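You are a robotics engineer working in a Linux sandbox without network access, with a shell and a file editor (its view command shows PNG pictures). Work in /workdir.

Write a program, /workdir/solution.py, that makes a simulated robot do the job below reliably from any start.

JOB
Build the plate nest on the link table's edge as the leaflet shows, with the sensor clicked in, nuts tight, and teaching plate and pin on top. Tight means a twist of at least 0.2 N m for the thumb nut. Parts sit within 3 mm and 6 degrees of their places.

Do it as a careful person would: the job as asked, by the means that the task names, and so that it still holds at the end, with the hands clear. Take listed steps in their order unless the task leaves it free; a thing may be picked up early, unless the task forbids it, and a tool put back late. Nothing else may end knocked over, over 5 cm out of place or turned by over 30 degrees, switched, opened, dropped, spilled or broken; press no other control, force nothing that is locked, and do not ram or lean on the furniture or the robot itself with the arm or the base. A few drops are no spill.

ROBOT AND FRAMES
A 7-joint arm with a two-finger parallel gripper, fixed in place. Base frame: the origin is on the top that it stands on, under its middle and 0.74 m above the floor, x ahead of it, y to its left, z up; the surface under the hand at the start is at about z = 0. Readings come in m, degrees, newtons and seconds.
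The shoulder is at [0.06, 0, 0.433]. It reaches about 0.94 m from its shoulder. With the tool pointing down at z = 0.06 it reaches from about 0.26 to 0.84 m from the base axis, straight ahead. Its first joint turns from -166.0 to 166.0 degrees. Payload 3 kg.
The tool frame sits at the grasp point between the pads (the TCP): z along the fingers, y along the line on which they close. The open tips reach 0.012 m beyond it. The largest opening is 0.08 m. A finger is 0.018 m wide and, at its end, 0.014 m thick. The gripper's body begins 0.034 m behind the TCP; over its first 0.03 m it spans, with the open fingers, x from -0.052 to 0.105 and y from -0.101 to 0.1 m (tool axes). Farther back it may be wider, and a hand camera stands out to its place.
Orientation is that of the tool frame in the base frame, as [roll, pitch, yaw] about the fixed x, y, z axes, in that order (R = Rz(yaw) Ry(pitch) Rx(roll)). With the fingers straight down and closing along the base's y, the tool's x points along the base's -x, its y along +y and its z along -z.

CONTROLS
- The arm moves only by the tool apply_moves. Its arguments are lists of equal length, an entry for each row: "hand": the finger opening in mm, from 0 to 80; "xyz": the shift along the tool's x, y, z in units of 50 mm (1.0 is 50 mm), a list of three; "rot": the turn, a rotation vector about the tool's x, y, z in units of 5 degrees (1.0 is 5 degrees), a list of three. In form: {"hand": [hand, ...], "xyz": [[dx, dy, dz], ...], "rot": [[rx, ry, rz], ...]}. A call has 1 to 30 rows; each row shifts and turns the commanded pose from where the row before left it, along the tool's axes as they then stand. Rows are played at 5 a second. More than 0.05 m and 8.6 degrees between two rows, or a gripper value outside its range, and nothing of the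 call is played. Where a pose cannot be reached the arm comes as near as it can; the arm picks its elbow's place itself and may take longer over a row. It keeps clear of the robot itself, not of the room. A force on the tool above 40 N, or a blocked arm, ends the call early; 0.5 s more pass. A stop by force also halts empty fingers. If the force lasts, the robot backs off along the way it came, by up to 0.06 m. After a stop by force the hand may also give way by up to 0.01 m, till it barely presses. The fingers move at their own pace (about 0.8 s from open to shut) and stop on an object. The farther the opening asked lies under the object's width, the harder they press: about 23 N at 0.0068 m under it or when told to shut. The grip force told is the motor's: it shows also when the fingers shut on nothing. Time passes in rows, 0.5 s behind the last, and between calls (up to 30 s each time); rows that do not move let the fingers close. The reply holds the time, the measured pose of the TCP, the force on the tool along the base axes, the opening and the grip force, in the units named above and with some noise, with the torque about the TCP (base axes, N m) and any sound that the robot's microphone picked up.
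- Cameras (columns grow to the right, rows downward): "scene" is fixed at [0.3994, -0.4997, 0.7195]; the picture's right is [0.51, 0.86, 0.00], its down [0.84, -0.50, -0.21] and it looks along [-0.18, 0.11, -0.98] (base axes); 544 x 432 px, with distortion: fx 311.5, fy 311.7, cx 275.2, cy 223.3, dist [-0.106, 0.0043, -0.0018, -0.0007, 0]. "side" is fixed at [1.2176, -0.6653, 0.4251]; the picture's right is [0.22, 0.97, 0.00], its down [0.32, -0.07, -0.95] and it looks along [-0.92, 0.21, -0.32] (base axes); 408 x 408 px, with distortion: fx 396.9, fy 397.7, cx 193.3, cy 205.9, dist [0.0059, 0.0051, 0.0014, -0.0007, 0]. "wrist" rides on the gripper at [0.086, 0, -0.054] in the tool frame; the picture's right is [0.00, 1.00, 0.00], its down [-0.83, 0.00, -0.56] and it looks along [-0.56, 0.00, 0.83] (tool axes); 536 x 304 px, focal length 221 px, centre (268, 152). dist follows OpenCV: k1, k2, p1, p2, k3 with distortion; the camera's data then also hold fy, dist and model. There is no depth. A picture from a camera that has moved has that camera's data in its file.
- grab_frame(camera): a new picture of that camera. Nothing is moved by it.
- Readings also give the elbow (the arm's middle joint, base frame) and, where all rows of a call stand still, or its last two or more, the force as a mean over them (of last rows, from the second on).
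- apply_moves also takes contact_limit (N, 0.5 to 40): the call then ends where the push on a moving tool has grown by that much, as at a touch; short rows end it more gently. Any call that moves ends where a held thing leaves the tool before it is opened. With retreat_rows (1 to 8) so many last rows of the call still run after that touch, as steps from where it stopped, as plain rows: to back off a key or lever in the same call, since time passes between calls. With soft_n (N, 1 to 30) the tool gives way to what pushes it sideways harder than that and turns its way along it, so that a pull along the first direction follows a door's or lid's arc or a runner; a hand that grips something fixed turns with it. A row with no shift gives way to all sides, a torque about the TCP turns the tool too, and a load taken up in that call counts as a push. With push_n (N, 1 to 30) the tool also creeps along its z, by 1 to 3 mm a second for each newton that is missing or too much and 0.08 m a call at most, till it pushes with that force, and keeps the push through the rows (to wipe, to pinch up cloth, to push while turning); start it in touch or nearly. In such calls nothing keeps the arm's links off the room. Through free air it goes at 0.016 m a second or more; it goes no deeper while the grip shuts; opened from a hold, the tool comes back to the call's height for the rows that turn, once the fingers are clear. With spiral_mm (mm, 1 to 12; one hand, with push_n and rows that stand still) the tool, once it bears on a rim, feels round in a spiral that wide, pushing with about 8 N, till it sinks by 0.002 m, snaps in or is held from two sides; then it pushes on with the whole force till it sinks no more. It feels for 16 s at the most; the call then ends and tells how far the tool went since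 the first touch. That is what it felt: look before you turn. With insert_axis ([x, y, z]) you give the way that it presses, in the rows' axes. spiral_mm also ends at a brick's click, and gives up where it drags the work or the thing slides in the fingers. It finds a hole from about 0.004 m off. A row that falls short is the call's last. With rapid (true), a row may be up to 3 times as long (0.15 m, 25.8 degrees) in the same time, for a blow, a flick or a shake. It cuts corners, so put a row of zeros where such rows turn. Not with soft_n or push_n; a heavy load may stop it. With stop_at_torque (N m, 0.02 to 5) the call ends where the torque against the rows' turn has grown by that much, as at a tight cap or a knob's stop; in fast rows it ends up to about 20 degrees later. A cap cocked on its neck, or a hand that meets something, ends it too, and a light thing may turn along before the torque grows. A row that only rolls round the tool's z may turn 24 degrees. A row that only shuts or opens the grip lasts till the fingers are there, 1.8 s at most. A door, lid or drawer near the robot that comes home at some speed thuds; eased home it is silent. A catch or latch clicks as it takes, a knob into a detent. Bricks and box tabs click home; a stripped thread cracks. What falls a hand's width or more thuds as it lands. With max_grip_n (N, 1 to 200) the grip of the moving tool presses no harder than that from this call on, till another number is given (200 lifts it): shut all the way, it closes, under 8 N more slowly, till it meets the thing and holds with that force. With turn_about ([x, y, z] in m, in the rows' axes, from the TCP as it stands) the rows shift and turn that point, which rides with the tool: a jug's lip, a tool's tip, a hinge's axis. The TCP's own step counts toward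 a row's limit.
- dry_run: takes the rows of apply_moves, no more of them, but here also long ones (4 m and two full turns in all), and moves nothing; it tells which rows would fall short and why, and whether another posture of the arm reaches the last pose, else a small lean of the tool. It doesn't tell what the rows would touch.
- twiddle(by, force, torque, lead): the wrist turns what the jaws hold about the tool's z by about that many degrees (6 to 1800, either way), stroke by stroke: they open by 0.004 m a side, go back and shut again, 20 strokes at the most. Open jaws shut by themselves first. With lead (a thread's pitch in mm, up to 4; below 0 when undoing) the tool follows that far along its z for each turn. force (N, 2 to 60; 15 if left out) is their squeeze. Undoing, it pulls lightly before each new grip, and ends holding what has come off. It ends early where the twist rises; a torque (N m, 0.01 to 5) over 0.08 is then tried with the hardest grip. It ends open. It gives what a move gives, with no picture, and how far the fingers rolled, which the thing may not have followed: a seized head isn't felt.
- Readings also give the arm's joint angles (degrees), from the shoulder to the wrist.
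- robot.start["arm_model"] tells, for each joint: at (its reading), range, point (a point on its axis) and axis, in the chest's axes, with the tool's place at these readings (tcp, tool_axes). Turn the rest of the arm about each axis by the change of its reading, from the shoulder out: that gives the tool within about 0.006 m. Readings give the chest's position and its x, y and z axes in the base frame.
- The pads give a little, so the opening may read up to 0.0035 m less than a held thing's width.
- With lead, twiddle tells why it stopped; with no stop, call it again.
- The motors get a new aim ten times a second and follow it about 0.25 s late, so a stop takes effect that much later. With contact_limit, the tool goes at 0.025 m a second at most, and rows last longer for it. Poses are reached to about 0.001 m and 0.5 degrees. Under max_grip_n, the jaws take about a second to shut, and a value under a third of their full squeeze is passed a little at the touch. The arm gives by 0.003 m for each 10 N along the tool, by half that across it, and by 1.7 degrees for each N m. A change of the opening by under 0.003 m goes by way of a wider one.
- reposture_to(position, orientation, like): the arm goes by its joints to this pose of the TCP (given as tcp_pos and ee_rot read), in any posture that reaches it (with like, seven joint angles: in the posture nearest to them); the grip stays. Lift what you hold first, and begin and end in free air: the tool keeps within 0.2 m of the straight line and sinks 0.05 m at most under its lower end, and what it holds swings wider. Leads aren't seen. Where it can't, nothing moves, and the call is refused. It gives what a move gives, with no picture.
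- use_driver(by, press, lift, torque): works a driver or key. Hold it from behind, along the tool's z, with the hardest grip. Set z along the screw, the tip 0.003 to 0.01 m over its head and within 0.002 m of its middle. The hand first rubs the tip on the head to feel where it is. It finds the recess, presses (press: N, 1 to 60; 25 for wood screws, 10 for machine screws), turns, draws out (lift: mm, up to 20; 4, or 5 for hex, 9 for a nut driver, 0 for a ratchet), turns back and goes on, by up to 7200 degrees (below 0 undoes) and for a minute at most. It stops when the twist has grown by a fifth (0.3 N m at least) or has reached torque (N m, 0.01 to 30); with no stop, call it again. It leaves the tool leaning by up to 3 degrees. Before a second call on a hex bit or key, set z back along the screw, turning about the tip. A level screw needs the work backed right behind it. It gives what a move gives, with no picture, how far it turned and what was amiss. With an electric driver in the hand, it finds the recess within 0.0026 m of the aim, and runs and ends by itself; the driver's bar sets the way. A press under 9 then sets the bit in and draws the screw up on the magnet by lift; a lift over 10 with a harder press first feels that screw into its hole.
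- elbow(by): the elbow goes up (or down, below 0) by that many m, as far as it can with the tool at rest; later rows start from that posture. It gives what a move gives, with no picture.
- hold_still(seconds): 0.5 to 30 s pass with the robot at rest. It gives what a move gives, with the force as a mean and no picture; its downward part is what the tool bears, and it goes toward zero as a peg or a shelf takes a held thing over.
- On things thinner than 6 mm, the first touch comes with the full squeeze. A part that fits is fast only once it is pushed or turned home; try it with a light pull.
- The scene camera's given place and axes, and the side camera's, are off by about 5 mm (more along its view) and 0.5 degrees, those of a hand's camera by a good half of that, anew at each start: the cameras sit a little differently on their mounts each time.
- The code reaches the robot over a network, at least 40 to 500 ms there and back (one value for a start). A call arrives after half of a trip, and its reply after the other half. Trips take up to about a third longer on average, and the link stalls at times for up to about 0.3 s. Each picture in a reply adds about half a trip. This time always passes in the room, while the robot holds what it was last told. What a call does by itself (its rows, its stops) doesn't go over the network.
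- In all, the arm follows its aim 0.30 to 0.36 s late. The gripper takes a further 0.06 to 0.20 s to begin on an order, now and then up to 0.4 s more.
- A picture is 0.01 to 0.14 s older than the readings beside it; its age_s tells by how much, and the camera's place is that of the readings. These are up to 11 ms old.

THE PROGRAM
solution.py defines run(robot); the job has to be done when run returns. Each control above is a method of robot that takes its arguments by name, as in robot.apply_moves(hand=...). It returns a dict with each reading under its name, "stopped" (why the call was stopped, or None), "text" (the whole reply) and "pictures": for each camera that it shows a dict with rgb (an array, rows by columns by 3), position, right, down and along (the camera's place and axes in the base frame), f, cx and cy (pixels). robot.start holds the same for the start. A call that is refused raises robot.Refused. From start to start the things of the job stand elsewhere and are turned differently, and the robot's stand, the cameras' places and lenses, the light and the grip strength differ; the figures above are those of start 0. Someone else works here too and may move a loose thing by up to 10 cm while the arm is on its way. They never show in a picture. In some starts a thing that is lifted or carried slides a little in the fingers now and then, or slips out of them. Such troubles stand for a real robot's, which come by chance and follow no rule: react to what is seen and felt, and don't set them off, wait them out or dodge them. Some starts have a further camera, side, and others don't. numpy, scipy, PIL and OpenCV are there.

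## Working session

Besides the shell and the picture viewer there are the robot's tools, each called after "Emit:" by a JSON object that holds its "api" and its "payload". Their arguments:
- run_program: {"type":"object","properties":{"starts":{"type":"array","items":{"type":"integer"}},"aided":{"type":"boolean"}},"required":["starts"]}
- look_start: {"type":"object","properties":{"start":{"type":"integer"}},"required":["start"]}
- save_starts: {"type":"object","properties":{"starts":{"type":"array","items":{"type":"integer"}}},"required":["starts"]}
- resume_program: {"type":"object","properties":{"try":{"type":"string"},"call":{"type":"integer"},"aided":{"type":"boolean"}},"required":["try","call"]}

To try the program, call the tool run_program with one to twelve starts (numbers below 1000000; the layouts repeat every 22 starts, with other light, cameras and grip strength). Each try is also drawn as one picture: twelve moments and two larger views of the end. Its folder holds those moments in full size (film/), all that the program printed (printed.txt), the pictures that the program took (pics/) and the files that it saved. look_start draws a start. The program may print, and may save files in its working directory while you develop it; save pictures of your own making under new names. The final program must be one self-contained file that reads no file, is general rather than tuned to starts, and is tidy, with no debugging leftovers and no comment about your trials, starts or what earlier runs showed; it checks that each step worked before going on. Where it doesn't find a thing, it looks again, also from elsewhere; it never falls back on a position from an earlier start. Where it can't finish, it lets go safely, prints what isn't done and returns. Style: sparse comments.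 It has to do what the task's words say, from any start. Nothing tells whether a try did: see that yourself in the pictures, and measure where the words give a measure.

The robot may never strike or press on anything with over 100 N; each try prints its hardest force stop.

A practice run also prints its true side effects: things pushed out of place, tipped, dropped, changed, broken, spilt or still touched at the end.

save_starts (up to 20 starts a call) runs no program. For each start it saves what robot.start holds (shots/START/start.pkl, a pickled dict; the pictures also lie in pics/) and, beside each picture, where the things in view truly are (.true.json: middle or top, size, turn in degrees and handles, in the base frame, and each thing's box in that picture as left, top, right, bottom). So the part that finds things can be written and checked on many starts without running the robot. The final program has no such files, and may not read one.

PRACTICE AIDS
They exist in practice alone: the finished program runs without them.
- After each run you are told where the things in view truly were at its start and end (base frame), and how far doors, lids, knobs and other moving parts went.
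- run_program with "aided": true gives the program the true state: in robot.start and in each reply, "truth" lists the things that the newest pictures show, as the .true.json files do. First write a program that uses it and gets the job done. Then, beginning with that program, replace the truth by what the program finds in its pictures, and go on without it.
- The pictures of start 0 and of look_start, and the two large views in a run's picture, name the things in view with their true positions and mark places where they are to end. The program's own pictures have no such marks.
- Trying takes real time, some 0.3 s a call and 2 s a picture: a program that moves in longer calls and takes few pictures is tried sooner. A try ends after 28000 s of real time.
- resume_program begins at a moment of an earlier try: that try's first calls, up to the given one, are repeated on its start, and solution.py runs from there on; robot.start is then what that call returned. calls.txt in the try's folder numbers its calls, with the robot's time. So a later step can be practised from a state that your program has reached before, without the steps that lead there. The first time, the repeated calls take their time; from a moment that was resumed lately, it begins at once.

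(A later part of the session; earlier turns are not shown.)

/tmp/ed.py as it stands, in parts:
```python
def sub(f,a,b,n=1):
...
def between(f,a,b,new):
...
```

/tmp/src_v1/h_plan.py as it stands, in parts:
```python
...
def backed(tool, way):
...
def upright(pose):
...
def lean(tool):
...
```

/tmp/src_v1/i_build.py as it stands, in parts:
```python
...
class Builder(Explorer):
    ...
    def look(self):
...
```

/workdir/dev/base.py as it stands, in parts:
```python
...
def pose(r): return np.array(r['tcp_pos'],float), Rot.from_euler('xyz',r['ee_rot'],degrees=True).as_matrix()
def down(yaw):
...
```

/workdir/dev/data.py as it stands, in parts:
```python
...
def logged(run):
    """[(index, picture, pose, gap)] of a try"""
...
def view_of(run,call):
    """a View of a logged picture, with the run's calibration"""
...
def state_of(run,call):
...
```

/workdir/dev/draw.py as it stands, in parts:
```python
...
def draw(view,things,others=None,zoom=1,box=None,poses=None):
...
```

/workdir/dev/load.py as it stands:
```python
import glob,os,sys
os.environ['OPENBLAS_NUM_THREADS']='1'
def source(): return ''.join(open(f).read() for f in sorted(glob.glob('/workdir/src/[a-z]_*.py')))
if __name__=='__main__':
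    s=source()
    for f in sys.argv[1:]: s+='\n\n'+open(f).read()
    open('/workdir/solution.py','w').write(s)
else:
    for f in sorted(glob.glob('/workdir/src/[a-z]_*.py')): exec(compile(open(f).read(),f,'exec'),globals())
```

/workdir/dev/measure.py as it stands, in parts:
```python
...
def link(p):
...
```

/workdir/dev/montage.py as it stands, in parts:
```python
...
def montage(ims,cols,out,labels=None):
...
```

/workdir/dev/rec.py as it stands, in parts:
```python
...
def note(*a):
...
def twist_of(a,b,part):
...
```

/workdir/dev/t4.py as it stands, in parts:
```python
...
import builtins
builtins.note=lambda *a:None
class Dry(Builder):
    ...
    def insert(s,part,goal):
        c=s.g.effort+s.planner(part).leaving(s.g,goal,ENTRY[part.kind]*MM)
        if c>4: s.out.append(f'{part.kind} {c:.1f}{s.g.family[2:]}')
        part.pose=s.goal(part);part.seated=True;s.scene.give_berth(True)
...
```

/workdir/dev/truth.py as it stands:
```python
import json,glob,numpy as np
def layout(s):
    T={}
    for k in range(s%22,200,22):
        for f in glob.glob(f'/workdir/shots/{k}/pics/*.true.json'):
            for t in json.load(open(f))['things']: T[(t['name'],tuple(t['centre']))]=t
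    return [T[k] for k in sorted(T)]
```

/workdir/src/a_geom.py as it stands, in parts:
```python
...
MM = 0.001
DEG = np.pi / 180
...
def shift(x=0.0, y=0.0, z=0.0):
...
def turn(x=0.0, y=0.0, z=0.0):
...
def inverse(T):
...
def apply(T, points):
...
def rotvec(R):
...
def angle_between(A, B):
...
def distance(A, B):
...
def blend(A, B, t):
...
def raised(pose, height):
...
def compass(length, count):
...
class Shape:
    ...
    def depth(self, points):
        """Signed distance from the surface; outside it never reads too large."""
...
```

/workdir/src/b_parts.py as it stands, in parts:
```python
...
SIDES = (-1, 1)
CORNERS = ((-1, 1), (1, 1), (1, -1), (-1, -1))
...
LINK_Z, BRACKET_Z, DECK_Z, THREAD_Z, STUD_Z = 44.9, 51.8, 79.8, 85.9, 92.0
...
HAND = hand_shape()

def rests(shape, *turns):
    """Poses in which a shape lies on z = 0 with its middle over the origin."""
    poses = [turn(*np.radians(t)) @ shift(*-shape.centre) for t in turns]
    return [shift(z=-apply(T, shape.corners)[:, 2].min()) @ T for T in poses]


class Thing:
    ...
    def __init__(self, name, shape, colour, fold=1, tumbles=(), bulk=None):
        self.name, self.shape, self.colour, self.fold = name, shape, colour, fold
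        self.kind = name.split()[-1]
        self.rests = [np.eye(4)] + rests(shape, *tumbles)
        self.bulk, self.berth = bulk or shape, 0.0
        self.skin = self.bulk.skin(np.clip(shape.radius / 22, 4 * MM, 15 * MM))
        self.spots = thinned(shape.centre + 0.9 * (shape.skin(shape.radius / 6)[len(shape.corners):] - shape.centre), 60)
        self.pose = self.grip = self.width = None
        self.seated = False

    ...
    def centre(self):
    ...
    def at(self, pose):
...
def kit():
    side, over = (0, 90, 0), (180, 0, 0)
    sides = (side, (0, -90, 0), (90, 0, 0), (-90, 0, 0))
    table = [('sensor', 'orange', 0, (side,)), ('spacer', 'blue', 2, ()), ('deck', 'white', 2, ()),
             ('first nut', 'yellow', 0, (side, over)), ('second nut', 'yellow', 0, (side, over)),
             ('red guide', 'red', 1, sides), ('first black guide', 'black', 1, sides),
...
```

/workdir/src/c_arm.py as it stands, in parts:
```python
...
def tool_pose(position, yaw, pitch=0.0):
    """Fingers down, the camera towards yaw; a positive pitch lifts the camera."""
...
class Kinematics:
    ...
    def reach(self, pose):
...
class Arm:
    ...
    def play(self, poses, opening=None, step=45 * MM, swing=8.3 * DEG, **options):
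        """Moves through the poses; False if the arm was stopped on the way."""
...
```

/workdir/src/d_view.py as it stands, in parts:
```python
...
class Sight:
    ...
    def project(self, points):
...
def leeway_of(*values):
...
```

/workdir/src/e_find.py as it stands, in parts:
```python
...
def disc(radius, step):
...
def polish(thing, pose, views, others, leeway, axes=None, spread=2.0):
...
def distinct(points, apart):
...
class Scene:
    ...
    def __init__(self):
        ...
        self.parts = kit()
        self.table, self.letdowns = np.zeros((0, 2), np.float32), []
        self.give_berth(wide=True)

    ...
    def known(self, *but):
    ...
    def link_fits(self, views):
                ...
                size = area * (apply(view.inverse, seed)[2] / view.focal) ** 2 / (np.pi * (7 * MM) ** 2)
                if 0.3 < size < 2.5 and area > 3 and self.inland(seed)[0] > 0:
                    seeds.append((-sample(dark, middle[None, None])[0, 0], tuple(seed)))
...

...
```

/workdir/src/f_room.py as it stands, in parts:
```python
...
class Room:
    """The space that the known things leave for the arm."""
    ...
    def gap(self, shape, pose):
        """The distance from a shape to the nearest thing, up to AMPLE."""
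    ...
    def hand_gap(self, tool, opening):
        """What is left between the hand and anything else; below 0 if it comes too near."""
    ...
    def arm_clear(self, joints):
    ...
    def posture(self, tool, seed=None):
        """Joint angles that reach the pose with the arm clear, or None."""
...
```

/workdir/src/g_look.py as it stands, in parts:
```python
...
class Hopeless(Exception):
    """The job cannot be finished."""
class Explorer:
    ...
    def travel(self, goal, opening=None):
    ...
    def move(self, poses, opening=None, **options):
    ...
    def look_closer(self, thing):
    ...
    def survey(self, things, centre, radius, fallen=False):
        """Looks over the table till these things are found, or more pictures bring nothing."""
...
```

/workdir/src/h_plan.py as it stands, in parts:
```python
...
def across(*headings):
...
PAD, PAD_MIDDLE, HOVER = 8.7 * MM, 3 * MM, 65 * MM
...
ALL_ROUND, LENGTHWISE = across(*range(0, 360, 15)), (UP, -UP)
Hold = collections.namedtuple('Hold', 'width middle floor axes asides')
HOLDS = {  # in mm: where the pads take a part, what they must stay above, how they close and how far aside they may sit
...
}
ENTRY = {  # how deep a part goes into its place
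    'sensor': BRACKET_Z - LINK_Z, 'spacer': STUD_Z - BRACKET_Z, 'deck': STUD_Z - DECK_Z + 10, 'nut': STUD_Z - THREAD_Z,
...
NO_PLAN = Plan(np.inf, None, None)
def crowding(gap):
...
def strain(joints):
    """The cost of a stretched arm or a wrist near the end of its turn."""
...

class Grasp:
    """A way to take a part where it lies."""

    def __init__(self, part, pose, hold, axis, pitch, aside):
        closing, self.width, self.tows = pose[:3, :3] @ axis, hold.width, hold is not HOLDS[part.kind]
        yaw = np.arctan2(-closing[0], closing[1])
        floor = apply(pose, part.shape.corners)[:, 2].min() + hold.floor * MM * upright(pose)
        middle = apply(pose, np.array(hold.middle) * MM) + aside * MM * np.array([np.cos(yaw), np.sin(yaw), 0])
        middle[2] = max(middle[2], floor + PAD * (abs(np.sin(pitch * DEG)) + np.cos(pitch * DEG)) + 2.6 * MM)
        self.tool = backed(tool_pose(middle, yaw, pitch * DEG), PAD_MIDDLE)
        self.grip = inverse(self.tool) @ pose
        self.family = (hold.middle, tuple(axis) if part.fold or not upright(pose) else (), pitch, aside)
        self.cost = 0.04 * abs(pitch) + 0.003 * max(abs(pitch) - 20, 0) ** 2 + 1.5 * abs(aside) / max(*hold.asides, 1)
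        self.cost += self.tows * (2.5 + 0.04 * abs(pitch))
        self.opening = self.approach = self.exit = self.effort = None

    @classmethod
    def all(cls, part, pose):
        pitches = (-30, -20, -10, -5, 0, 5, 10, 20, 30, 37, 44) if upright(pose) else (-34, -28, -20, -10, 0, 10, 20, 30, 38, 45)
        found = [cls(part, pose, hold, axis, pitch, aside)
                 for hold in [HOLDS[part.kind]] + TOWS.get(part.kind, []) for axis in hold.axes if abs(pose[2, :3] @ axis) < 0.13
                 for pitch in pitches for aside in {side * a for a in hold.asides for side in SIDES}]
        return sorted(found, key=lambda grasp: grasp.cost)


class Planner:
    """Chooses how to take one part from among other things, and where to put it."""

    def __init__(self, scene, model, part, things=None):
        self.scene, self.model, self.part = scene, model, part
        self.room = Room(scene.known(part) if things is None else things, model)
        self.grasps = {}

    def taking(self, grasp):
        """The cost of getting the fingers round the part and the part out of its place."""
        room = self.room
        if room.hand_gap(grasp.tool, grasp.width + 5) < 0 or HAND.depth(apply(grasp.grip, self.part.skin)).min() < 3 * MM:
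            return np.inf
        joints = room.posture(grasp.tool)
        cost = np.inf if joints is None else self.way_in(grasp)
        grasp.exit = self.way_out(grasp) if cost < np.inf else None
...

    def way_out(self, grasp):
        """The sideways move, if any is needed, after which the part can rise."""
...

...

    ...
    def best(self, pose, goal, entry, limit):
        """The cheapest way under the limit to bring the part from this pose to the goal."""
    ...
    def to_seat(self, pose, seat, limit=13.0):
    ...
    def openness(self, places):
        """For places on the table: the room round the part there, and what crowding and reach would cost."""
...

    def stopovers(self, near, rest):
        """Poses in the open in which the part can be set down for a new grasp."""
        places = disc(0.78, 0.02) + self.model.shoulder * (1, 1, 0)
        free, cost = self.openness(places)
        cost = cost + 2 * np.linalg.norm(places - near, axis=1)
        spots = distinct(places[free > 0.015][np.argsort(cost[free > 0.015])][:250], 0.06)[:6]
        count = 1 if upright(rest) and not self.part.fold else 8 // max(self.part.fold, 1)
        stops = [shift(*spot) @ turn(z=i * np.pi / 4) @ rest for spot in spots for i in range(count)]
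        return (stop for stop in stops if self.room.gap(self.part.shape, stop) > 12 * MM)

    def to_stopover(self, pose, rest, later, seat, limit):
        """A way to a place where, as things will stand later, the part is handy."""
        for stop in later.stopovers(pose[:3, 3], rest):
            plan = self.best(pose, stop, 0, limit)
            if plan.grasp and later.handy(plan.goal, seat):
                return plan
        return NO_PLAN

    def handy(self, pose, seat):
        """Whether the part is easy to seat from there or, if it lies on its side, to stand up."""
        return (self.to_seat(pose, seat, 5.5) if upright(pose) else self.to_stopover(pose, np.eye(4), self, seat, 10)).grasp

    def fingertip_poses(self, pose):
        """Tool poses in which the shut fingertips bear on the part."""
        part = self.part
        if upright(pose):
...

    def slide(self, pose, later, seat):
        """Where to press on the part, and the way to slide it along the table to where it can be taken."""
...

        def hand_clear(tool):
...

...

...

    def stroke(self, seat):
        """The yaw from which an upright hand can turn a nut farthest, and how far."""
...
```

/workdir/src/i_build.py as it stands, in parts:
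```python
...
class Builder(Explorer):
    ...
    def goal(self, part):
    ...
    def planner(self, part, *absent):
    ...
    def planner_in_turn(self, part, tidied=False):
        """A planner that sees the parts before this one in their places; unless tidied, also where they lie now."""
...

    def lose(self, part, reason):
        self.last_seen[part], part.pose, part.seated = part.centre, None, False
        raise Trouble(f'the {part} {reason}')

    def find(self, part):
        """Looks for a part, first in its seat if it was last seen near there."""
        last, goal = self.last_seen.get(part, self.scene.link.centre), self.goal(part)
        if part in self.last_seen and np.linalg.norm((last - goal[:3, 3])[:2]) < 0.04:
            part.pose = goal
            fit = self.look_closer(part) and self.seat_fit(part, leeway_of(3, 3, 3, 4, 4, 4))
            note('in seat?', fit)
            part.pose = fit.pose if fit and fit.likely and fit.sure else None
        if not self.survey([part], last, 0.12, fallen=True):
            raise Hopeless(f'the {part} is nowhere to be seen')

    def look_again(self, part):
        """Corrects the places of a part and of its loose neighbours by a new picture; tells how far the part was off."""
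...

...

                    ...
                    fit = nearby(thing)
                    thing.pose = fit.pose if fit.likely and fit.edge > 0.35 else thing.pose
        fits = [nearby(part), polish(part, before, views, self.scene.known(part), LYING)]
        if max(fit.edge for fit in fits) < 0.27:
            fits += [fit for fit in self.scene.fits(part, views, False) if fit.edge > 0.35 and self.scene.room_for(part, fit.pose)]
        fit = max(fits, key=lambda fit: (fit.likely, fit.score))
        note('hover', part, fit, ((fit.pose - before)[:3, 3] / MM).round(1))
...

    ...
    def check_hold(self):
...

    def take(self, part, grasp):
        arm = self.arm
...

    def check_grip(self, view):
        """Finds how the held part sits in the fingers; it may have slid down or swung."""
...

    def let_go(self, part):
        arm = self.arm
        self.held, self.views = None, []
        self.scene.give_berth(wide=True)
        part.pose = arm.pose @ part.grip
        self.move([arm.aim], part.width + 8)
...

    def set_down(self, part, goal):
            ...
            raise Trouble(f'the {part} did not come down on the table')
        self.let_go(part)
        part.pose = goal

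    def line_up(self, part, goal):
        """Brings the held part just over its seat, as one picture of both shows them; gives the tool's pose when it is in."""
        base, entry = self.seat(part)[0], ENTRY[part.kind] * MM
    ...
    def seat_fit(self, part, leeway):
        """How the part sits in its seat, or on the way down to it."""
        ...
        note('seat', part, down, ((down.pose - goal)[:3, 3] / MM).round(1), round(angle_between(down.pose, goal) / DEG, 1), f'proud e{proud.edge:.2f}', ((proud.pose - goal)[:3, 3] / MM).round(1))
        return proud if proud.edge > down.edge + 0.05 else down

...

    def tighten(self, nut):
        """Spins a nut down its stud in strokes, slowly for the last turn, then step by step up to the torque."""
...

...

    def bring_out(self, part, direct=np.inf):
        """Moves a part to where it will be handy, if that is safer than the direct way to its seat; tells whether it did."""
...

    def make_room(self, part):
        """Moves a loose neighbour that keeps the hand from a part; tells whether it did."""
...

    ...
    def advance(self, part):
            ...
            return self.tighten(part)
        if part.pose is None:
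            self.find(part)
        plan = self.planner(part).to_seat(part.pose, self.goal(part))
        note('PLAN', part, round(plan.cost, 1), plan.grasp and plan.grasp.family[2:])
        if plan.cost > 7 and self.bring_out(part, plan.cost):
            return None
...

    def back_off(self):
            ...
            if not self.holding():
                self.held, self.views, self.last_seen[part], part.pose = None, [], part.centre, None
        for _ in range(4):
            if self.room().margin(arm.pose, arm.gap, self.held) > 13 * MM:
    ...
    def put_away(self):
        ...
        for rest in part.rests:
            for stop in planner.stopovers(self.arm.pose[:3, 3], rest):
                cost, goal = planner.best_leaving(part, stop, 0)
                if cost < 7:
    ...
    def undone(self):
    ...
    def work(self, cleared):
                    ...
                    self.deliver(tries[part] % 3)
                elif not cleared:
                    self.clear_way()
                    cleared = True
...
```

```bash
cd /workdir; cat > dev/t15.py <<'E'
from data import *
from draw import draw
from montage import montage
import sys
run='018_start33';ims=[]
sc=state_of(run,50);sp=sc.parts[1]
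for call in (66,69):
    v=view_of(run,call)
    for dz in (0,2.9):
        sp.pose=sc.link.pose@shift(z=(BRACKET_Z+dz)*MM)
        f=polish(sp,sp.pose,[v],sc.known(sp),leeway_of(.7,.7,.3,1,1,2));sp.pose=f.pose;print(call,f)
        c=v.project(sp.centre[None])[0]
        ims.append(draw(v,[sp],sc.known(),4,(c,75)))
montage(ims,2,'view/m.png')
E
python3 dev/t15.py
```

```text
66 e0.49 c0.93 px504 at [ 350.3 -399.7   51.5] up1.00
66 e0.70 c0.96 px541 at [ 349.7 -399.3   54.7] up1.00
69 e0.50 c0.96 px456 at [ 350.7 -400.    51.7] up1.00
69 e0.38 c0.96 px465 at [ 350.4 -399.9   54.7] up1.00
```

View /workdir/view/m.png

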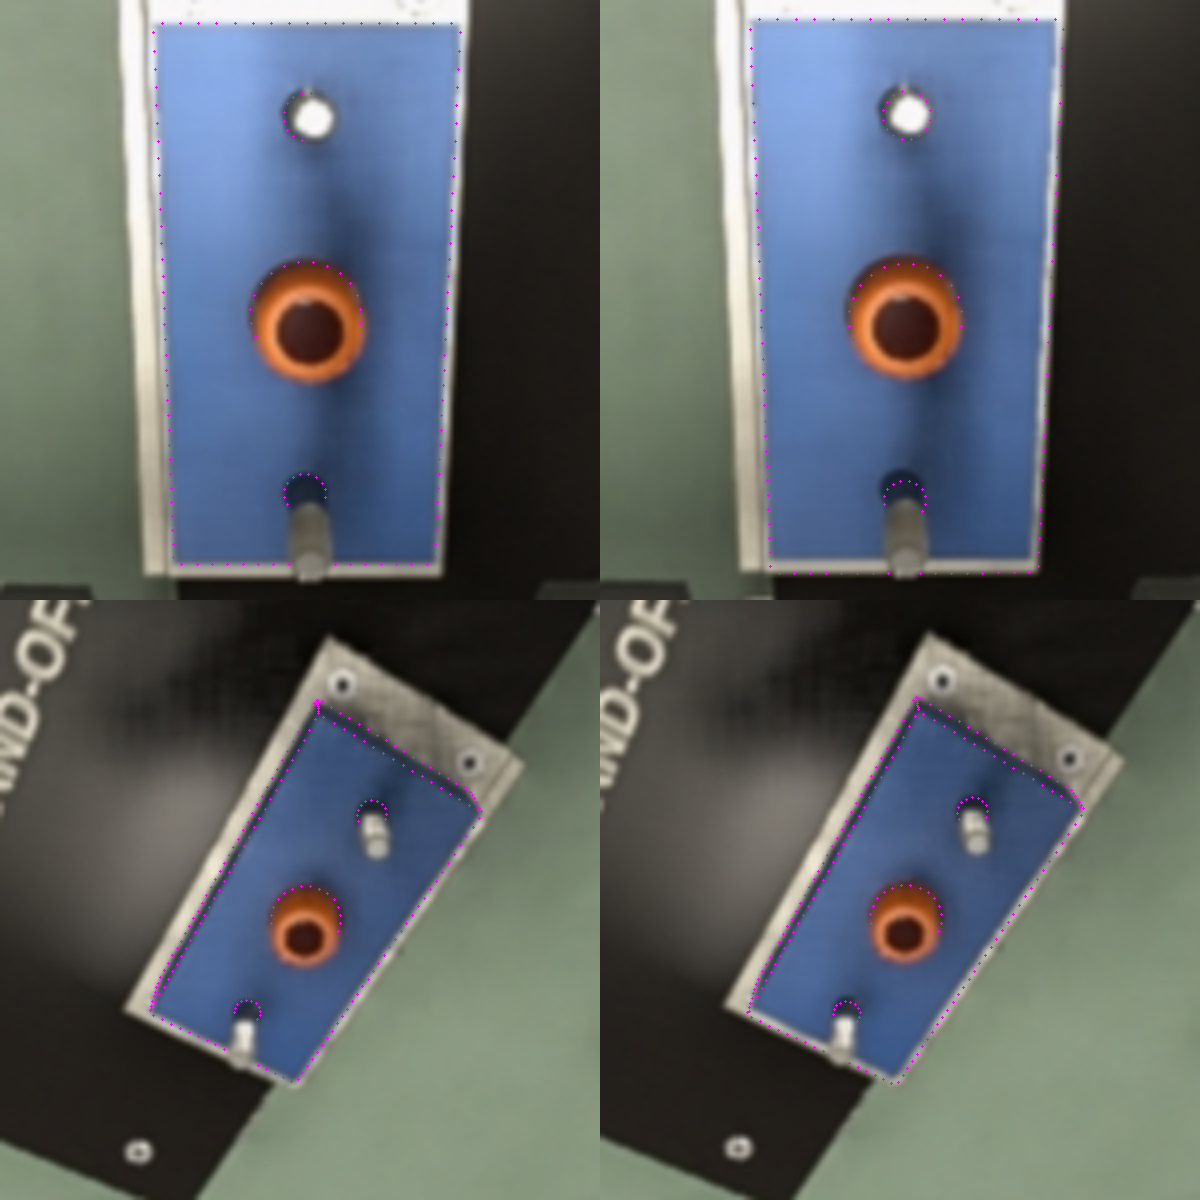

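```bash
cd /workdir; cat /tmp/ed.py; cat dev/load.py; cat > /tmp/e1.py <<'E'
exec(open('/tmp/ed.py').read())
sub('e_find.py','0.3 < size < 2.5 and','0.3 < size < 8 and',1)
sub('b_parts.py',"('spacer', 'blue', 2, ())","('spacer', 'blue', 2, (side, (90, 0, 0)))",1)
sub('b_parts.py','''def rests(shape, *turns):
    """Poses in which a shape lies on z = 0 with its middle over the origin."""
    poses = [turn(*np.radians(t)) @ shift(*-shape.centre) for t in turns]
    return [shift(z=-apply(T, shape.corners)[:, 2].min()) @ T for T in poses]
''','''def grounded(shape, pose):
    """The pose shifted so that the shape touches z = 0 with its middle over the origin."""
    return shift(*-apply(pose, shape.centre)[:2], -apply(pose, shape.corners)[:, 2].min()) @ pose
''',1)
sub('b_parts.py','[np.eye(4)] + rests(shape, *tumbles)','[np.eye(4)] + [grounded(shape, turn(*np.radians(t))) for t in tumbles]',1)
sub('e_find.py','self.table, self.letdowns = np.zeros((0, 2), np.float32), []','self.table, self.letdowns, self.bumps = np.zeros((0, 2), np.float32), [], []',1)
between('h_plan.py',"Hold = collections","ENTRY = {",'''Hold = collections.namedtuple('Hold', 'width middle floor axes asides offsets', defaults=[()])
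HOLDS = {  # in mm: where the pads take a part, what they must stay above, how they close and how far off they may sit
    'sensor': Hold(15.8, (0, 0, 26), 8, ALL_ROUND, (0, 3, 6)),
    'spacer': Hold(43.6, (0, 0, 10), 0, across(0, 180), (0, 10, 20, 30), (12,)),
    'deck': Hold(49.8, (0, 0, 5), 0, across(0, 180), (0, 10, 20), (10,)),
    'nut': Hold(25.8, (0, 0, 11), 0, ALL_ROUND, (0, 3, 6), (11, 22)),
    'guide': Hold(21.8, (0, 0, 24), 12, across(0, 90, 180, 270), (0, 4, 8, 11)),
    'plate': Hold(28.0, (0, 0, 20), 7.2, ALL_ROUND, (0, 3, 6), (11, 21)),
    'pin': Hold(16.0, (0, 0, 29), 18, ALL_ROUND, (0, 3, 6)),
}
TOWS = {  # further holds, good only for getting a part into the open
    'sensor': [Hold(35.0, (0, 0, 17.5), 0, LENGTHWISE, (0, 3))],
    'spacer': [Hold(18.0, (0, j * 13, 9), 0, LENGTHWISE, (0, 15)) for j in SIDES],
    'nut': [Hold(16.7, (0, 0, 8.3), 0, LENGTHWISE, (0, 3, 6), (12, 24))],
    'guide': [Hold(42.6, (0, 0, 21.3), 0, LENGTHWISE, (0, 3))],
}
PINCHES = {  # holds that do not bear a part's weight but can drag it
    'deck': [Hold(36.5, (i * 56.7, j * 40, 5), 0, across(90, 270), (0,)) for i, j in CORNERS],
}
ASKEW = {  # in degrees: tilts from which a part settles by itself when it is let go
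    'spacer': ((58, 0, 0),), 'nut': ((0, 14, 0), (0, -14, 0)),
}
''')
between('h_plan.py',"class Grasp:","    def way_out(",'''class Grasp:
    """A way to take a part where it lies. With an offset, one finger first sweeps the part to the middle."""

    def __init__(self, part, pose, hold, axis, pitch, aside, offset):
        closing, self.tows = pose[:3, :3] @ axis, hold is not HOLDS[part.kind]
        self.width, self.span, self.offset = hold.width, hold.width + 2 * abs(offset), offset * MM
        yaw = np.arctan2(-closing[0], closing[1])
        floor = apply(pose, part.shape.corners)[:, 2].min() + hold.floor * MM * upright(pose)
        middle = apply(pose, np.array(hold.middle) * MM) + aside * MM * np.array([np.cos(yaw), np.sin(yaw), 0])
        middle[2] = max(middle[2], floor + PAD * (abs(np.sin(pitch * DEG)) + np.cos(pitch * DEG)) + 2.6 * MM)
        centred = backed(tool_pose(middle, yaw, pitch * DEG), PAD_MIDDLE)
        self.tool, self.grip = centred @ shift(y=self.offset), inverse(centred) @ pose
        self.family = (hold.middle, tuple(axis) if part.fold or not upright(pose) else (), pitch, aside)
        self.cost = 0.04 * abs(pitch) + 0.003 * max(abs(pitch) - 20, 0) ** 2 + 1.5 * abs(aside) / max(*hold.asides, 1)
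        self.cost += self.tows * (2.5 + 0.04 * abs(pitch)) + 0.7 * np.sqrt(abs(offset))
        self.opening = self.approach = self.exit = self.effort = None

    @classmethod
    def all(cls, part, pose, holds=None):
        pitches = (-30, -20, -10, -5, 0, 5, 10, 20, 30, 37, 44) if upright(pose) else (-34, -28, -20, -10, 0, 10, 20, 30, 38, 45)
        found = [cls(part, pose, hold, axis, pitch, *shifts)
                 for hold in holds or [HOLDS[part.kind]] + TOWS.get(part.kind, [])
                 for axis in hold.axes if abs(pose[2, :3] @ axis) < 0.13 for pitch in pitches
                 for shifts in {(i * a, 0) for a in hold.asides for i in SIDES} | {(0, i * o) for o in hold.offsets for i in SIDES}]
        return sorted(found, key=lambda grasp: grasp.cost)


class Planner:
    """Chooses how to take one part from among other things, and where to put it."""

    def __init__(self, scene, model, part, things=None):
        self.scene, self.model, self.part = scene, model, part
        self.room = Room(scene.known(part) if things is None else things, model)
        self.grasps = {}

    def reaching(self, grasp):
        """The cost of getting the fingers round the part."""
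        room, tool = self.room, grasp.tool
        if room.hand_gap(tool, grasp.span + 5) < 0 or HAND.depth(apply(grasp.grip, self.part.skin)).min() < 3 * MM:
            return np.inf
        if grasp.offset and room.gap(self.part.shape, tool @ grasp.grip) < 2 * MM:
            return np.inf
        bumps = sum(distance(tool, bump) < 0.012 and abs(tool[:3, 1] @ bump[:3, 1]) > 0.85 for bump in self.scene.bumps)
        joints = room.posture(tool)
        return np.inf if joints is None else self.way_in(grasp) + strain(joints) + 3.5 * bumps

    def taking(self, grasp):
        """The cost of getting the fingers round the part and the part out of its place."""
        cost = self.reaching(grasp)
        grasp.exit = self.way_out(grasp) if cost < np.inf else None
        return np.inf if grasp.exit is None else cost + 20 * np.linalg.norm(grasp.exit)

    def way_in(self, grasp):
        """Chooses the opening and two poses to come by, along the fingers or else from the side; gives the cost."""
        room, tool = self.room, grasp.tool
        over = apply(tool @ grasp.grip, self.part.shape.corners)[:, 2].max() - tool[2, 3] + 0.018
        openings = [min(grasp.span + spare, 80) for spare in (14, 9, 5)]
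        ways = [(0, backed(tool, HOVER), backed(tool, 0.045))]
        ways += [(3, shift(*way) @ raised(tool, HOVER), raised(tool, over)) for way in compass(0.05, 8)]
        for extra, hover, knee in ways:
            if room.hand_gap(hover, openings[0]) > 5 * MM and all(room.posture(pose) is not None for pose in (hover, knee)):
                path = [blend(tool, knee, t) for t in (0, 0.3, 0.6, 1)] + [blend(knee, hover, 0.5)]
                gaps = [(min(room.hand_gap(pose, opening) for pose in path), opening) for opening in openings]
                options = [(crowding(gap) + crowding((opening - grasp.span) * MM / 2), opening) for gap, opening in gaps if gap > 0]
                if options:
                    cost, grasp.opening = min(options)
                    grasp.approach = [inverse(tool) @ hover, inverse(tool) @ knee]
                    return cost + extra
        return np.inf

''')
between('h_plan.py',"    def stopovers(","    def fingertip_poses(",'''    def stopovers(self, near, rest):
        """Poses in the open in which the part can be let go for a new grasp, each with the pose that it then rests in."""
        part, places = self.part, disc(0.78, 0.02) + self.model.shoulder * (1, 1, 0)
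        free, cost = self.openness(places)
        cost = cost + 2 * np.linalg.norm(places - near, axis=1)
        spots = distinct(places[free > 0.015][np.argsort(cost[free > 0.015])][:250], 0.06)[:6]
        for release in [rest] + [grounded(part.shape, turn(*np.radians(t)) @ rest) for t in ASKEW.get(part.kind, ())]:
            count = 8 if release[2, 2] < 0.999 else 8 // (part.fold or 8)
            for place in (shift(*spot) @ turn(z=i * np.pi / 4) for spot in spots for i in range(count)):
                if min(self.room.gap(part.shape, place @ pose) for pose in (release, rest)) > 12 * MM:
                    yield place @ release, place @ rest

    def to_stopover(self, pose, rest, later, seat, limit):
        """A way to a place where, as things will stand later, the part is handy."""
        for release, settled in later.stopovers(pose[:3, 3], rest):
            plan = self.best(pose, release, 0, limit)
            if plan.grasp and later.handy(settled, seat):
                return plan
        return NO_PLAN

    def handy(self, pose, seat):
        """Whether the part is easy to seat from there or, if it lies on its side, to stand up."""
        return (self.to_seat(pose, seat, 5.5) if upright(pose) else self.to_stopover(pose, np.eye(4), self, seat, 12)).grasp

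''')
between('h_plan.py',"    def slide(","    def stroke(",'''    def hand_clear(self, tool, opening):
        return self.room.hand_gap(tool, opening) > 1.5 * MM and self.room.posture(tool) is not None

    def shoves(self, pose, later, spins):
        """Free ways along the table towards the open, the best first; each is a list of ever longer moves."""
        room, shape = self.room, self.part.shape
        centre, least = apply(pose, shape.centre) * (1, 1, 0), min(room.gap(shape, pose) - 0.5 * MM, 4 * MM)
        ways = disc(0.2, 0.0125)
        ways = ways[np.argsort(later.openness(centre + ways)[1] + 4 * np.linalg.norm(ways, axis=1))]
        for way, spin in itertools.product(distinct(ways, 0.02), spins):
            count = int((np.linalg.norm(way) + abs(spin) * shape.radius) / (10 * MM))
            moves = [shift(*centre + t * way) @ turn(z=t * spin) @ shift(*-centre) for t in np.linspace(0, 1, count + 1)[1:]]
            if count > 1 and all(room.gap(shape, move @ pose) > least for move in moves[::-1]):
                yield moves

    def shove(self, pose, tools, opening, spins, later, seat):
        """One of the tool poses, and the moves by which it gets the part along the table to where it is handy."""
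        for moves in itertools.islice(self.shoves(pose, later, spins), 14 * len(spins) if tools else 0):
            clear = (i for i, tool in enumerate(tools) if all(self.hand_clear(move @ tool, opening) for move in moves[::-2]))
            index = next(clear, None)
            if index is not None and later.handy(moves[-1] @ pose, seat):
                return index, moves
        return None, None

    def drag(self, pose, later, seat):
        """A pinch on the part, and the moves to drag it by."""
        holds = PINCHES.get(self.part.kind) if upright(pose) else None
        options = [(grasp.cost + self.reaching(grasp), grasp) for grasp in holds and Grasp.all(self.part, pose, holds) or ()]
        grasps = [grasp for cost, grasp in sorted(options, key=lambda option: option[0])[:16] if cost < 14]
        index, moves = self.shove(pose, [grasp.tool for grasp in grasps], 45, np.radians([0, 30, -30, 60, -60]), later, seat)
        return moves and (grasps[index], moves)

    def slide(self, pose, later, seat):
        """Where to press on the part with a fingertip, and the way to slide it."""
        room, itself = self.room, Room([self.part.at(pose)], self.model)
        tools = (tool for tool in self.fingertip_poses(pose) if itself.hand_gap(raised(tool, 3 * MM), 0) > 1.5 * MM
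                 and all(self.hand_clear(place, 0) for place in (tool, raised(tool, 0.03), backed(tool, HOVER))))
        tools = sorted(itertools.islice(tools, 30), key=lambda tool: crowding(room.hand_gap(tool, 0) / 2) + 0.04 * lean(tool)
                       + strain(room.posture(tool)))
        index, moves = self.shove(pose, tools, 0, [0], later, seat)
        return moves and (tools[index], moves[-1][:3, 3])

''')
between('i_build.py',"    def take(","    def check_grip(",'''    def grab(self, part, grasp, cost):
        """Shuts the fingers on a part, provided that the grasp still has a finite cost after a close look."""
        arm = self.arm
        self.travel(grasp.tool @ grasp.approach[0], grasp.opening)
        planned, grasp.tool = grasp.tool, self.look_again(part) @ grasp.tool
        if distance(planned, grasp.tool) > 5 * MM or angle_between(planned, grasp.tool) > 20 * DEG \\
                or cost(self.planner(part), grasp) == np.inf:
            raise Replan
        if not arm.play([grasp.tool @ grasp.approach[1], grasp.tool, grasp.tool], grasp.opening, contact_limit=6):
            self.scene.bumps.append(grasp.tool)
            self.lose(part, 'could not be got at')
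        self.look()
        fit = polish(part, part.pose, self.views, self.scene.known(part), leeway_of(2, 2, 0.6, 0.01, 0.01, 3))
        note('at', part, fit, ((fit.pose - part.pose)[:3, 3] / MM).round(1), 'arm', ((inverse(grasp.tool) @ arm.pose)[:3, 3] / MM).round(1))
        if not fit.likely:
            self.lose(part, 'is not between the fingers')
        if not arm.play([arm.aim] * 2, 0) or abs(arm.gap - grasp.width + 0.5) > 3.5:
            note('gap', arm.gap)
            arm.grip(max(grasp.opening, arm.gap + 3))
            self.scene.bumps.append(grasp.tool)
            self.lose(part, 'was missed')
        note('gap', round(arm.gap, 1), arm.reading['finger_force'])
        grip = shift(y=grasp.offset) @ inverse(arm.pose) @ fit.pose
        part.grip = turn(z=rotvec(grasp.grip @ inverse(grip))[2]) @ grip
        part.grip[1, 3] = grasp.grip[1, 3]
        self.held, self.views, part.seated, part.width = part, [], False, grasp.width

    def take(self, part, grasp):
        self.grab(part, grasp, Planner.taking)
        start = raised(self.arm.aim, 2 * MM)
        self.move([start, shift(*grasp.exit) @ start, raised(shift(*grasp.exit) @ start, 0.05)], step=0.02)
        self.check_hold()

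''')
sub('i_build.py','''        self.let_go(part)
        part.pose = goal
''','''        self.let_go(part)
        part.pose = goal
        if not any(abs(goal[2, :3] @ rest[2, :3]) > 0.999 for rest in part.rests):
            self.forget(part)
''',1)
sub('i_build.py','''    def lose(self, part, reason):
        self.last_seen[part], part.pose, part.seated = part.centre, None, False
        raise''','''    def forget(self, part):
        self.last_seen[part], part.pose, part.seated = part.centre, None, False

    def lose(self, part, reason):
        self.forget(part)
        raise''',1)
between('i_build.py',"    def find(","    def look_again(",'''    def find(self, part):
        """Looks for a part, first in its seat if it was last seen near there."""
        last = self.last_seen.pop(part, None)
        if last is not None and part is self.undone()[0] and np.linalg.norm((last - self.goal(part)[:3, 3])[:2]) < 0.04:
            part.pose = self.goal(part)
            fit = self.look_closer(part) and self.seat_fit(part, leeway_of(3, 3, 3, 4, 4, 4))
            note('in seat?', fit)
            part.pose = fit.pose if fit and fit.likely and fit.sure else None
        return self.survey([part], self.scene.link.centre if last is None else last, 0.12, fallen=True)

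''')
sub('i_build.py','''                    thing.pose = fit.pose if fit.likely and fit.edge > 0.35 else thing.pose
''','''                    thing.pose = fit.pose if fit.likely and fit.edge > 0.35 else thing.pose
                    if fit.edge < 0.12 and fit.colour < 0.2:
                        note('GONE', thing, fit)
                        self.forget(thing)
''',1)
sub('i_build.py','return proud if proud.edge > down.edge + 0.05 else down','return proud if down.edge < 0.65 * proud.edge else down',1)
between('i_build.py',"    def bring_out(","    def make_room(",'''    def drag(self, part, grasp, moves):
        """Draws a part along the table by a corner."""
        self.grab(part, grasp, Planner.reaching)
        start = raised(self.arm.aim, 0.5 * MM)
        self.arm.play([move @ start for move in moves[::-2][::-1]])
        note('dragged', self.arm.gap, self.arm.reading['ft_force'])
        self.let_go(part)
        self.look_again(part)

    def bring_out(self, part, direct=np.inf):
        """Moves a part to where it will be handy, if that is safer than the direct way to its seat; tells whether it did."""
        now, later, seat, stuck = self.planner(part), self.planner_in_turn(part), self.goal(part), direct == np.inf
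        plan = now.to_stopover(part.pose, np.eye(4), later, seat, min(direct - 2.5, 14))
        if stuck and not plan.grasp and not upright(part.pose):
            sides = [rest for rest in part.rests if abs(rest[2, 2]) < 0.5]
            plan = now.to_stopover(part.pose, max(sides, key=lambda rest: rest[2, :3] @ part.pose[2, :3]), later, seat, 14)
        drag = now.drag(part.pose, later, seat) if min(direct, plan.cost) > 9 else None
        slide = now.slide(part.pose, later, seat) if stuck and plan.cost > 11 and not drag else None
        note('OUT', part, round(plan.cost, 1), plan.grasp and (plan.grasp.tows, plan.grasp.family[2:], plan.grasp.offset), drag and ('drag', drag[0].family, twist_of(drag[1][-1] @ part.pose, part.pose, part)), slide and slide[1])
        if drag:
            self.drag(part, *drag)
        elif slide:
            self.slide(part, *slide)
        elif plan.grasp:
            self.take(part, plan.grasp)
            self.set_down(part, plan.goal)
        return bool(drag or slide or plan.grasp)

''')
sub('i_build.py','''        if part.pose is None:
            self.find(part)
''','''        if part.pose is None and not self.find(part):
            raise Hopeless(f'the {part} is nowhere to be seen')
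''',1)
sub('i_build.py',"plan.grasp and plan.grasp.family[2:])\n        if plan.cost > 7","plan.grasp and (plan.grasp.family[2:], plan.grasp.offset))\n        if plan.cost > 7",1)
sub('i_build.py','''                self.held, self.views, self.last_seen[part], part.pose = None, [], part.centre, None
''','''                self.held, self.views = None, []
                self.forget(part)
''',1)
sub('i_build.py','''            for stop in planner.stopovers(self.arm.pose[:3, 3], rest):
''','''            for stop, _ in planner.stopovers(self.arm.pose[:3, 3], rest):
''',1)
sub('i_build.py','''                elif not cleared:
''','''                elif set(self.last_seen) - {part}:
                    self.find(next(lost for lost in self.last_seen if lost is not part))
                elif not cleared:
''',1)
E
python3 /tmp/e1.py && python3 dev/load.py dev/rec.py && python3 - <<'E'
import re
s=open('/workdir/dev/t4.py').read()
s=s.replace("    def tighten(","    def drag(s,part,g,moves): s.out.append(f'{part.kind} DRAG {g.family[0]} {g.family[2:]} {len(moves)} {((apply(moves[-1],part.centre)-part.centre)/MM).round()} {np.degrees(rotvec(moves[-1])[2]):.0f}');part.pose=moves[-1]@part.pose\n    def tighten(")
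s=s.replace("{s.g.family[2:]}')","{s.g.family[2:]}{s.g.offset or \"\"}')").replace("builtins.note=lambda *a:None","builtins.note=builtins.twist_of=lambda *a:None")
open('/workdir/dev/t4.py','w').write(s)
E
(python3 dev/t4.py 0 14 11 > /tmp/a.txt &  python3 dev/t4.py 18 20 9 > /tmp/b.txt; wait); cat /tmp/a.txt /tmp/b.txt
```

```text
def sub(f,a,b,n=1):
    s=open('/workdir/src/'+f).read();assert s.count(a)>=1,(f,a);open('/workdir/src/'+f,'w').write(s.replace(a,b) if n==0 else s.replace(a,b,n))
def between(f,a,b,new):
    s=open('/workdir/src/'+f).read();i=s.index(a);j=s.index(b,i+1) if b else len(s);open('/workdir/src/'+f,'w').write(s[:i]+new+s[j:])
import glob,os,sys
os.environ['OPENBLAS_NUM_THREADS']='1'
def source(): return ''.join(open(f).read() for f in sorted(glob.glob('/workdir/src/[a-z]_*.py')))
if __name__=='__main__':
    s=source()
    for f in sys.argv[1:]: s+='\n\n'+open(f).read()
    open('/workdir/solution.py','w').write(s)
else:
    for f in sorted(glob.glob('/workdir/src/[a-z]_*.py')): exec(compile(open(f).read(),f,'exec'),globals())
0 34s deck DRAG (56.7, 40, 5) (10, 0) 28 [-150. -125.    0.] 60; nut VIA up1 3.3(20, -3); |
14 87s deck DRAG (-56.7, -40, 5) (-5, 0) 10 [-88.  50.   0.] 0; nut VIA up1 2.4(20, 0); guide SLIDE [-100.   50.] lean 12; |; guide TOW up0 4.8(10, 0); guide VIA up1 2.4(-34, 0)
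11 85s |; nut 8.5(5, 0); guide 5.4(30, -4)
18 63s deck DRAG (56.7, 40, 5) (0, 0) 15 [-62.  88.   0.] -30; |
20 47s |; deck DRAG (56.7, 40, 5) (5, 0) 16 [ 100. -125.    0.] 0; guide 5.6(20, -8)
9 61s |; spacer SLIDE [-125.    0.] lean 24; deck 4.5(10, -20)
```

```bash
cd /workdir; cat > dev/t13.py <<'E'
from scenes import *
import collections
run='018_start33'
sc=state_of(run,112);K=Kinematics(logged(run)[0]['start']);p=sc.parts[3]
P=Planner(sc,K,p);R=P.room;H=HOLDS['nut'];out=[]
t0=time.time()
for h in range(0,360,15):
  for pitch in (-20,-10,-5,0,5,10,20,30):
    for off in (-22,-11,11,22):
        g=Grasp(p,p.pose,H,across(h)[0],pitch,0,off)
        gap=R.hand_gap(g.tool,g.span+5)
        if gap>-.004:
            q=K.reach(g.tool)
            w='reach' if q is None else 'arm' if not R.arm_clear(q) else 'hand' if gap<0 else 'in' if P.way_in(g)==np.inf else 'out' if P.way_out(g) is None else f'OK {P.taking(g)+g.cost:.1f}'
            out.append((round(float(gap/MM),1),round(np.degrees(np.arctan2(g.tool[1,0],g.tool[0,0]))),pitch,off,(g.tool[:2,3]/MM).round(),w,None if q is None else np.degrees(q).round().tolist()))
for o in sorted(out,key=lambda o:-o[0]): print(o)
print(np.degrees(logged(run)[0]['start']['arm_model']['range'])*DEG)
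E
python3 dev/t13.py
```

```text
(10.7, 90, -5, 22, array([ 185., -202.]), 'reach', None)
(8.1, 90, 0, 22, array([ 185., -202.]), 'reach', None)
(7.2, 90, -10, 22, array([ 185., -201.]), 'reach', None)
(6.3, 75, -5, 11, array([ 173., -205.]), 'reach', None)
(5.8, 75, -5, 22, array([ 184., -207.]), 'reach', None)
(5.5, -105, 0, 11, array([ 152., -199.]), 'reach', None)
(3.7, -105, 0, 22, array([ 141., -196.]), 'reach', None)
(3.4, 75, 0, 11, array([ 173., -205.]), 'reach', None)
(2.9, 75, 0, 22, array([ 184., -208.]), 'reach', None)
(1.7, 75, -10, 22, array([ 184., -207.]), 'reach', None)
(-0.1, -105, 5, 11, array([ 152., -199.]), 'reach', None)
(-0.3, 90, -10, 11, array([ 174., -201.]), 'reach', None)
(-0.3, 90, -5, 11, array([ 174., -202.]), 'reach', None)
(-0.3, 90, 0, 11, array([ 174., -202.]), 'reach', None)
(-1.3, -90, 0, 22, array([ 141., -202.]), 'reach', None)
(-1.5, -105, 5, 22, array([ 141., -196.]), 'reach', None)
(-1.6, 75, -5, -11, array([ 152., -199.]), 'reach', None)
(-1.6, 75, 0, -11, array([ 152., -199.]), 'reach', None)
(-1.9, 45, 10, 22, array([ 178., -218.]), 'arm', [-78.0, 44.0, 3.0, 163.0, -17.0, -24.0, 75.0])
(-1.9, 135, -20, -22, array([ 146., -217.]), 'reach', None)
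(-1.9, 135, 5, -22, array([ 147., -218.]), 'arm', [-65.0, 44.0, -0.0, 165.0, 3.0, -24.0, -23.0])
(-1.9, 135, 10, -22, array([ 147., -218.]), 'arm', [-61.0, 41.0, -2.0, 164.0, 5.0, -16.0, -22.0])
(-1.9, 135, 20, -22, array([ 148., -218.]), 'arm', [-70.0, 38.0, -6.0, 155.0, -57.0, 7.0, 28.0])
(-1.9, 135, 30, -22, array([ 148., -219.]), 'arm', [-68.0, 38.0, -1.0, 153.0, -33.0, 20.0, 11.0])
(-1.9, -135, -10, -22, array([ 178., -218.]), 'arm', [-78.0, 44.0, 3.0, 163.0, -17.0, -24.0, -105.0])
(-1.9, -90, 5, 22, array([ 141., -202.]), 'reach', None)
(-1.9, -45, -20, 22, array([ 148., -218.]), 'arm', [-70.0, 38.0, -6.0, 155.0, -57.0, 7.0, -152.0])
(-1.9, -45, -10, 22, array([ 147., -218.]), 'arm', [-60.0, 41.0, -3.0, 164.0, 5.0, -16.0, -202.0])
(-1.9, -45, -5, 22, array([ 147., -218.]), 'arm', [-65.0, 44.0, -1.0, 165.0, 3.0, -24.0, -203.0])
(-1.9, -45, 20, 22, array([ 146., -217.]), 'reach', None)
(-1.9, -45, 30, 22, array([ 146., -216.]), 'reach', None)
(-2.1, 75, -10, 11, array([ 173., -204.]), 'reach', None)
(-2.3, 135, -10, -22, array([ 147., -217.]), 'reach', None)
(-2.3, -45, 10, 22, array([ 147., -217.]), 'reach', None)
(-2.5, 135, 0, -22, array([ 147., -217.]), 'reach', None)
(-2.5, -45, 0, 22, array([ 147., -217.]), 'reach', None)
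(-2.8, 90, -20, 11, array([ 174., -201.]), 'reach', None)
(-2.8, 90, -20, 22, array([ 185., -201.]), 'reach', None)
(-3.0, -150, 30, -22, array([ 175., -220.]), 'hand', [-53.0, 38.0, -2.0, 151.0, -102.0, 29.0, 20.0])
(-3.0, -120, 0, -22, array([ 182., -213.]), 'reach', None)
(-3.0, -60, 5, -22, array([ 182., -191.]), 'reach', None)
(-3.0, -60, 10, -22, array([ 181., -190.]), 'reach', None)
(-3.0, -60, 10, -11, array([ 172., -196.]), 'reach', None)
(-3.3, -105, -5, 11, array([ 152., -199.]), 'arm', [-71.0, 46.0, 1.0, 167.0, -5.0, -29.0, -141.0])
(-3.5, 75, 5, 11, array([ 173., -205.]), 'arm', [-67.0, 44.0, 1.0, 165.0, -6.0, -26.0, 44.0])
(-3.6, 75, 5, -11, array([ 152., -199.]), 'arm', [-71.0, 46.0, 1.0, 167.0, -5.0, -29.0, 39.0])
(-3.6, 135, -5, -22, array([ 147., -217.]), 'reach', None)
(-3.6, -45, 5, 22, array([ 147., -217.]), 'reach', None)
(-3.7, 75, 5, 22, array([ 184., -208.]), 'arm', [-65.0, 44.0, 1.0, 165.0, -6.0, -25.0, 46.0])
(-3.7, -60, 5, -11, array([ 172., -196.]), 'reach', None)
(-3.9, 60, 0, 22, array([ 182., -213.]), 'reach', None)
[[-164.  164.]
 [ -99.   99.]
 [-164.  164.]
 [   6.  174.]
 [-164.  164.]
 [ -33.  179.]
 [-209.  119.]]
```

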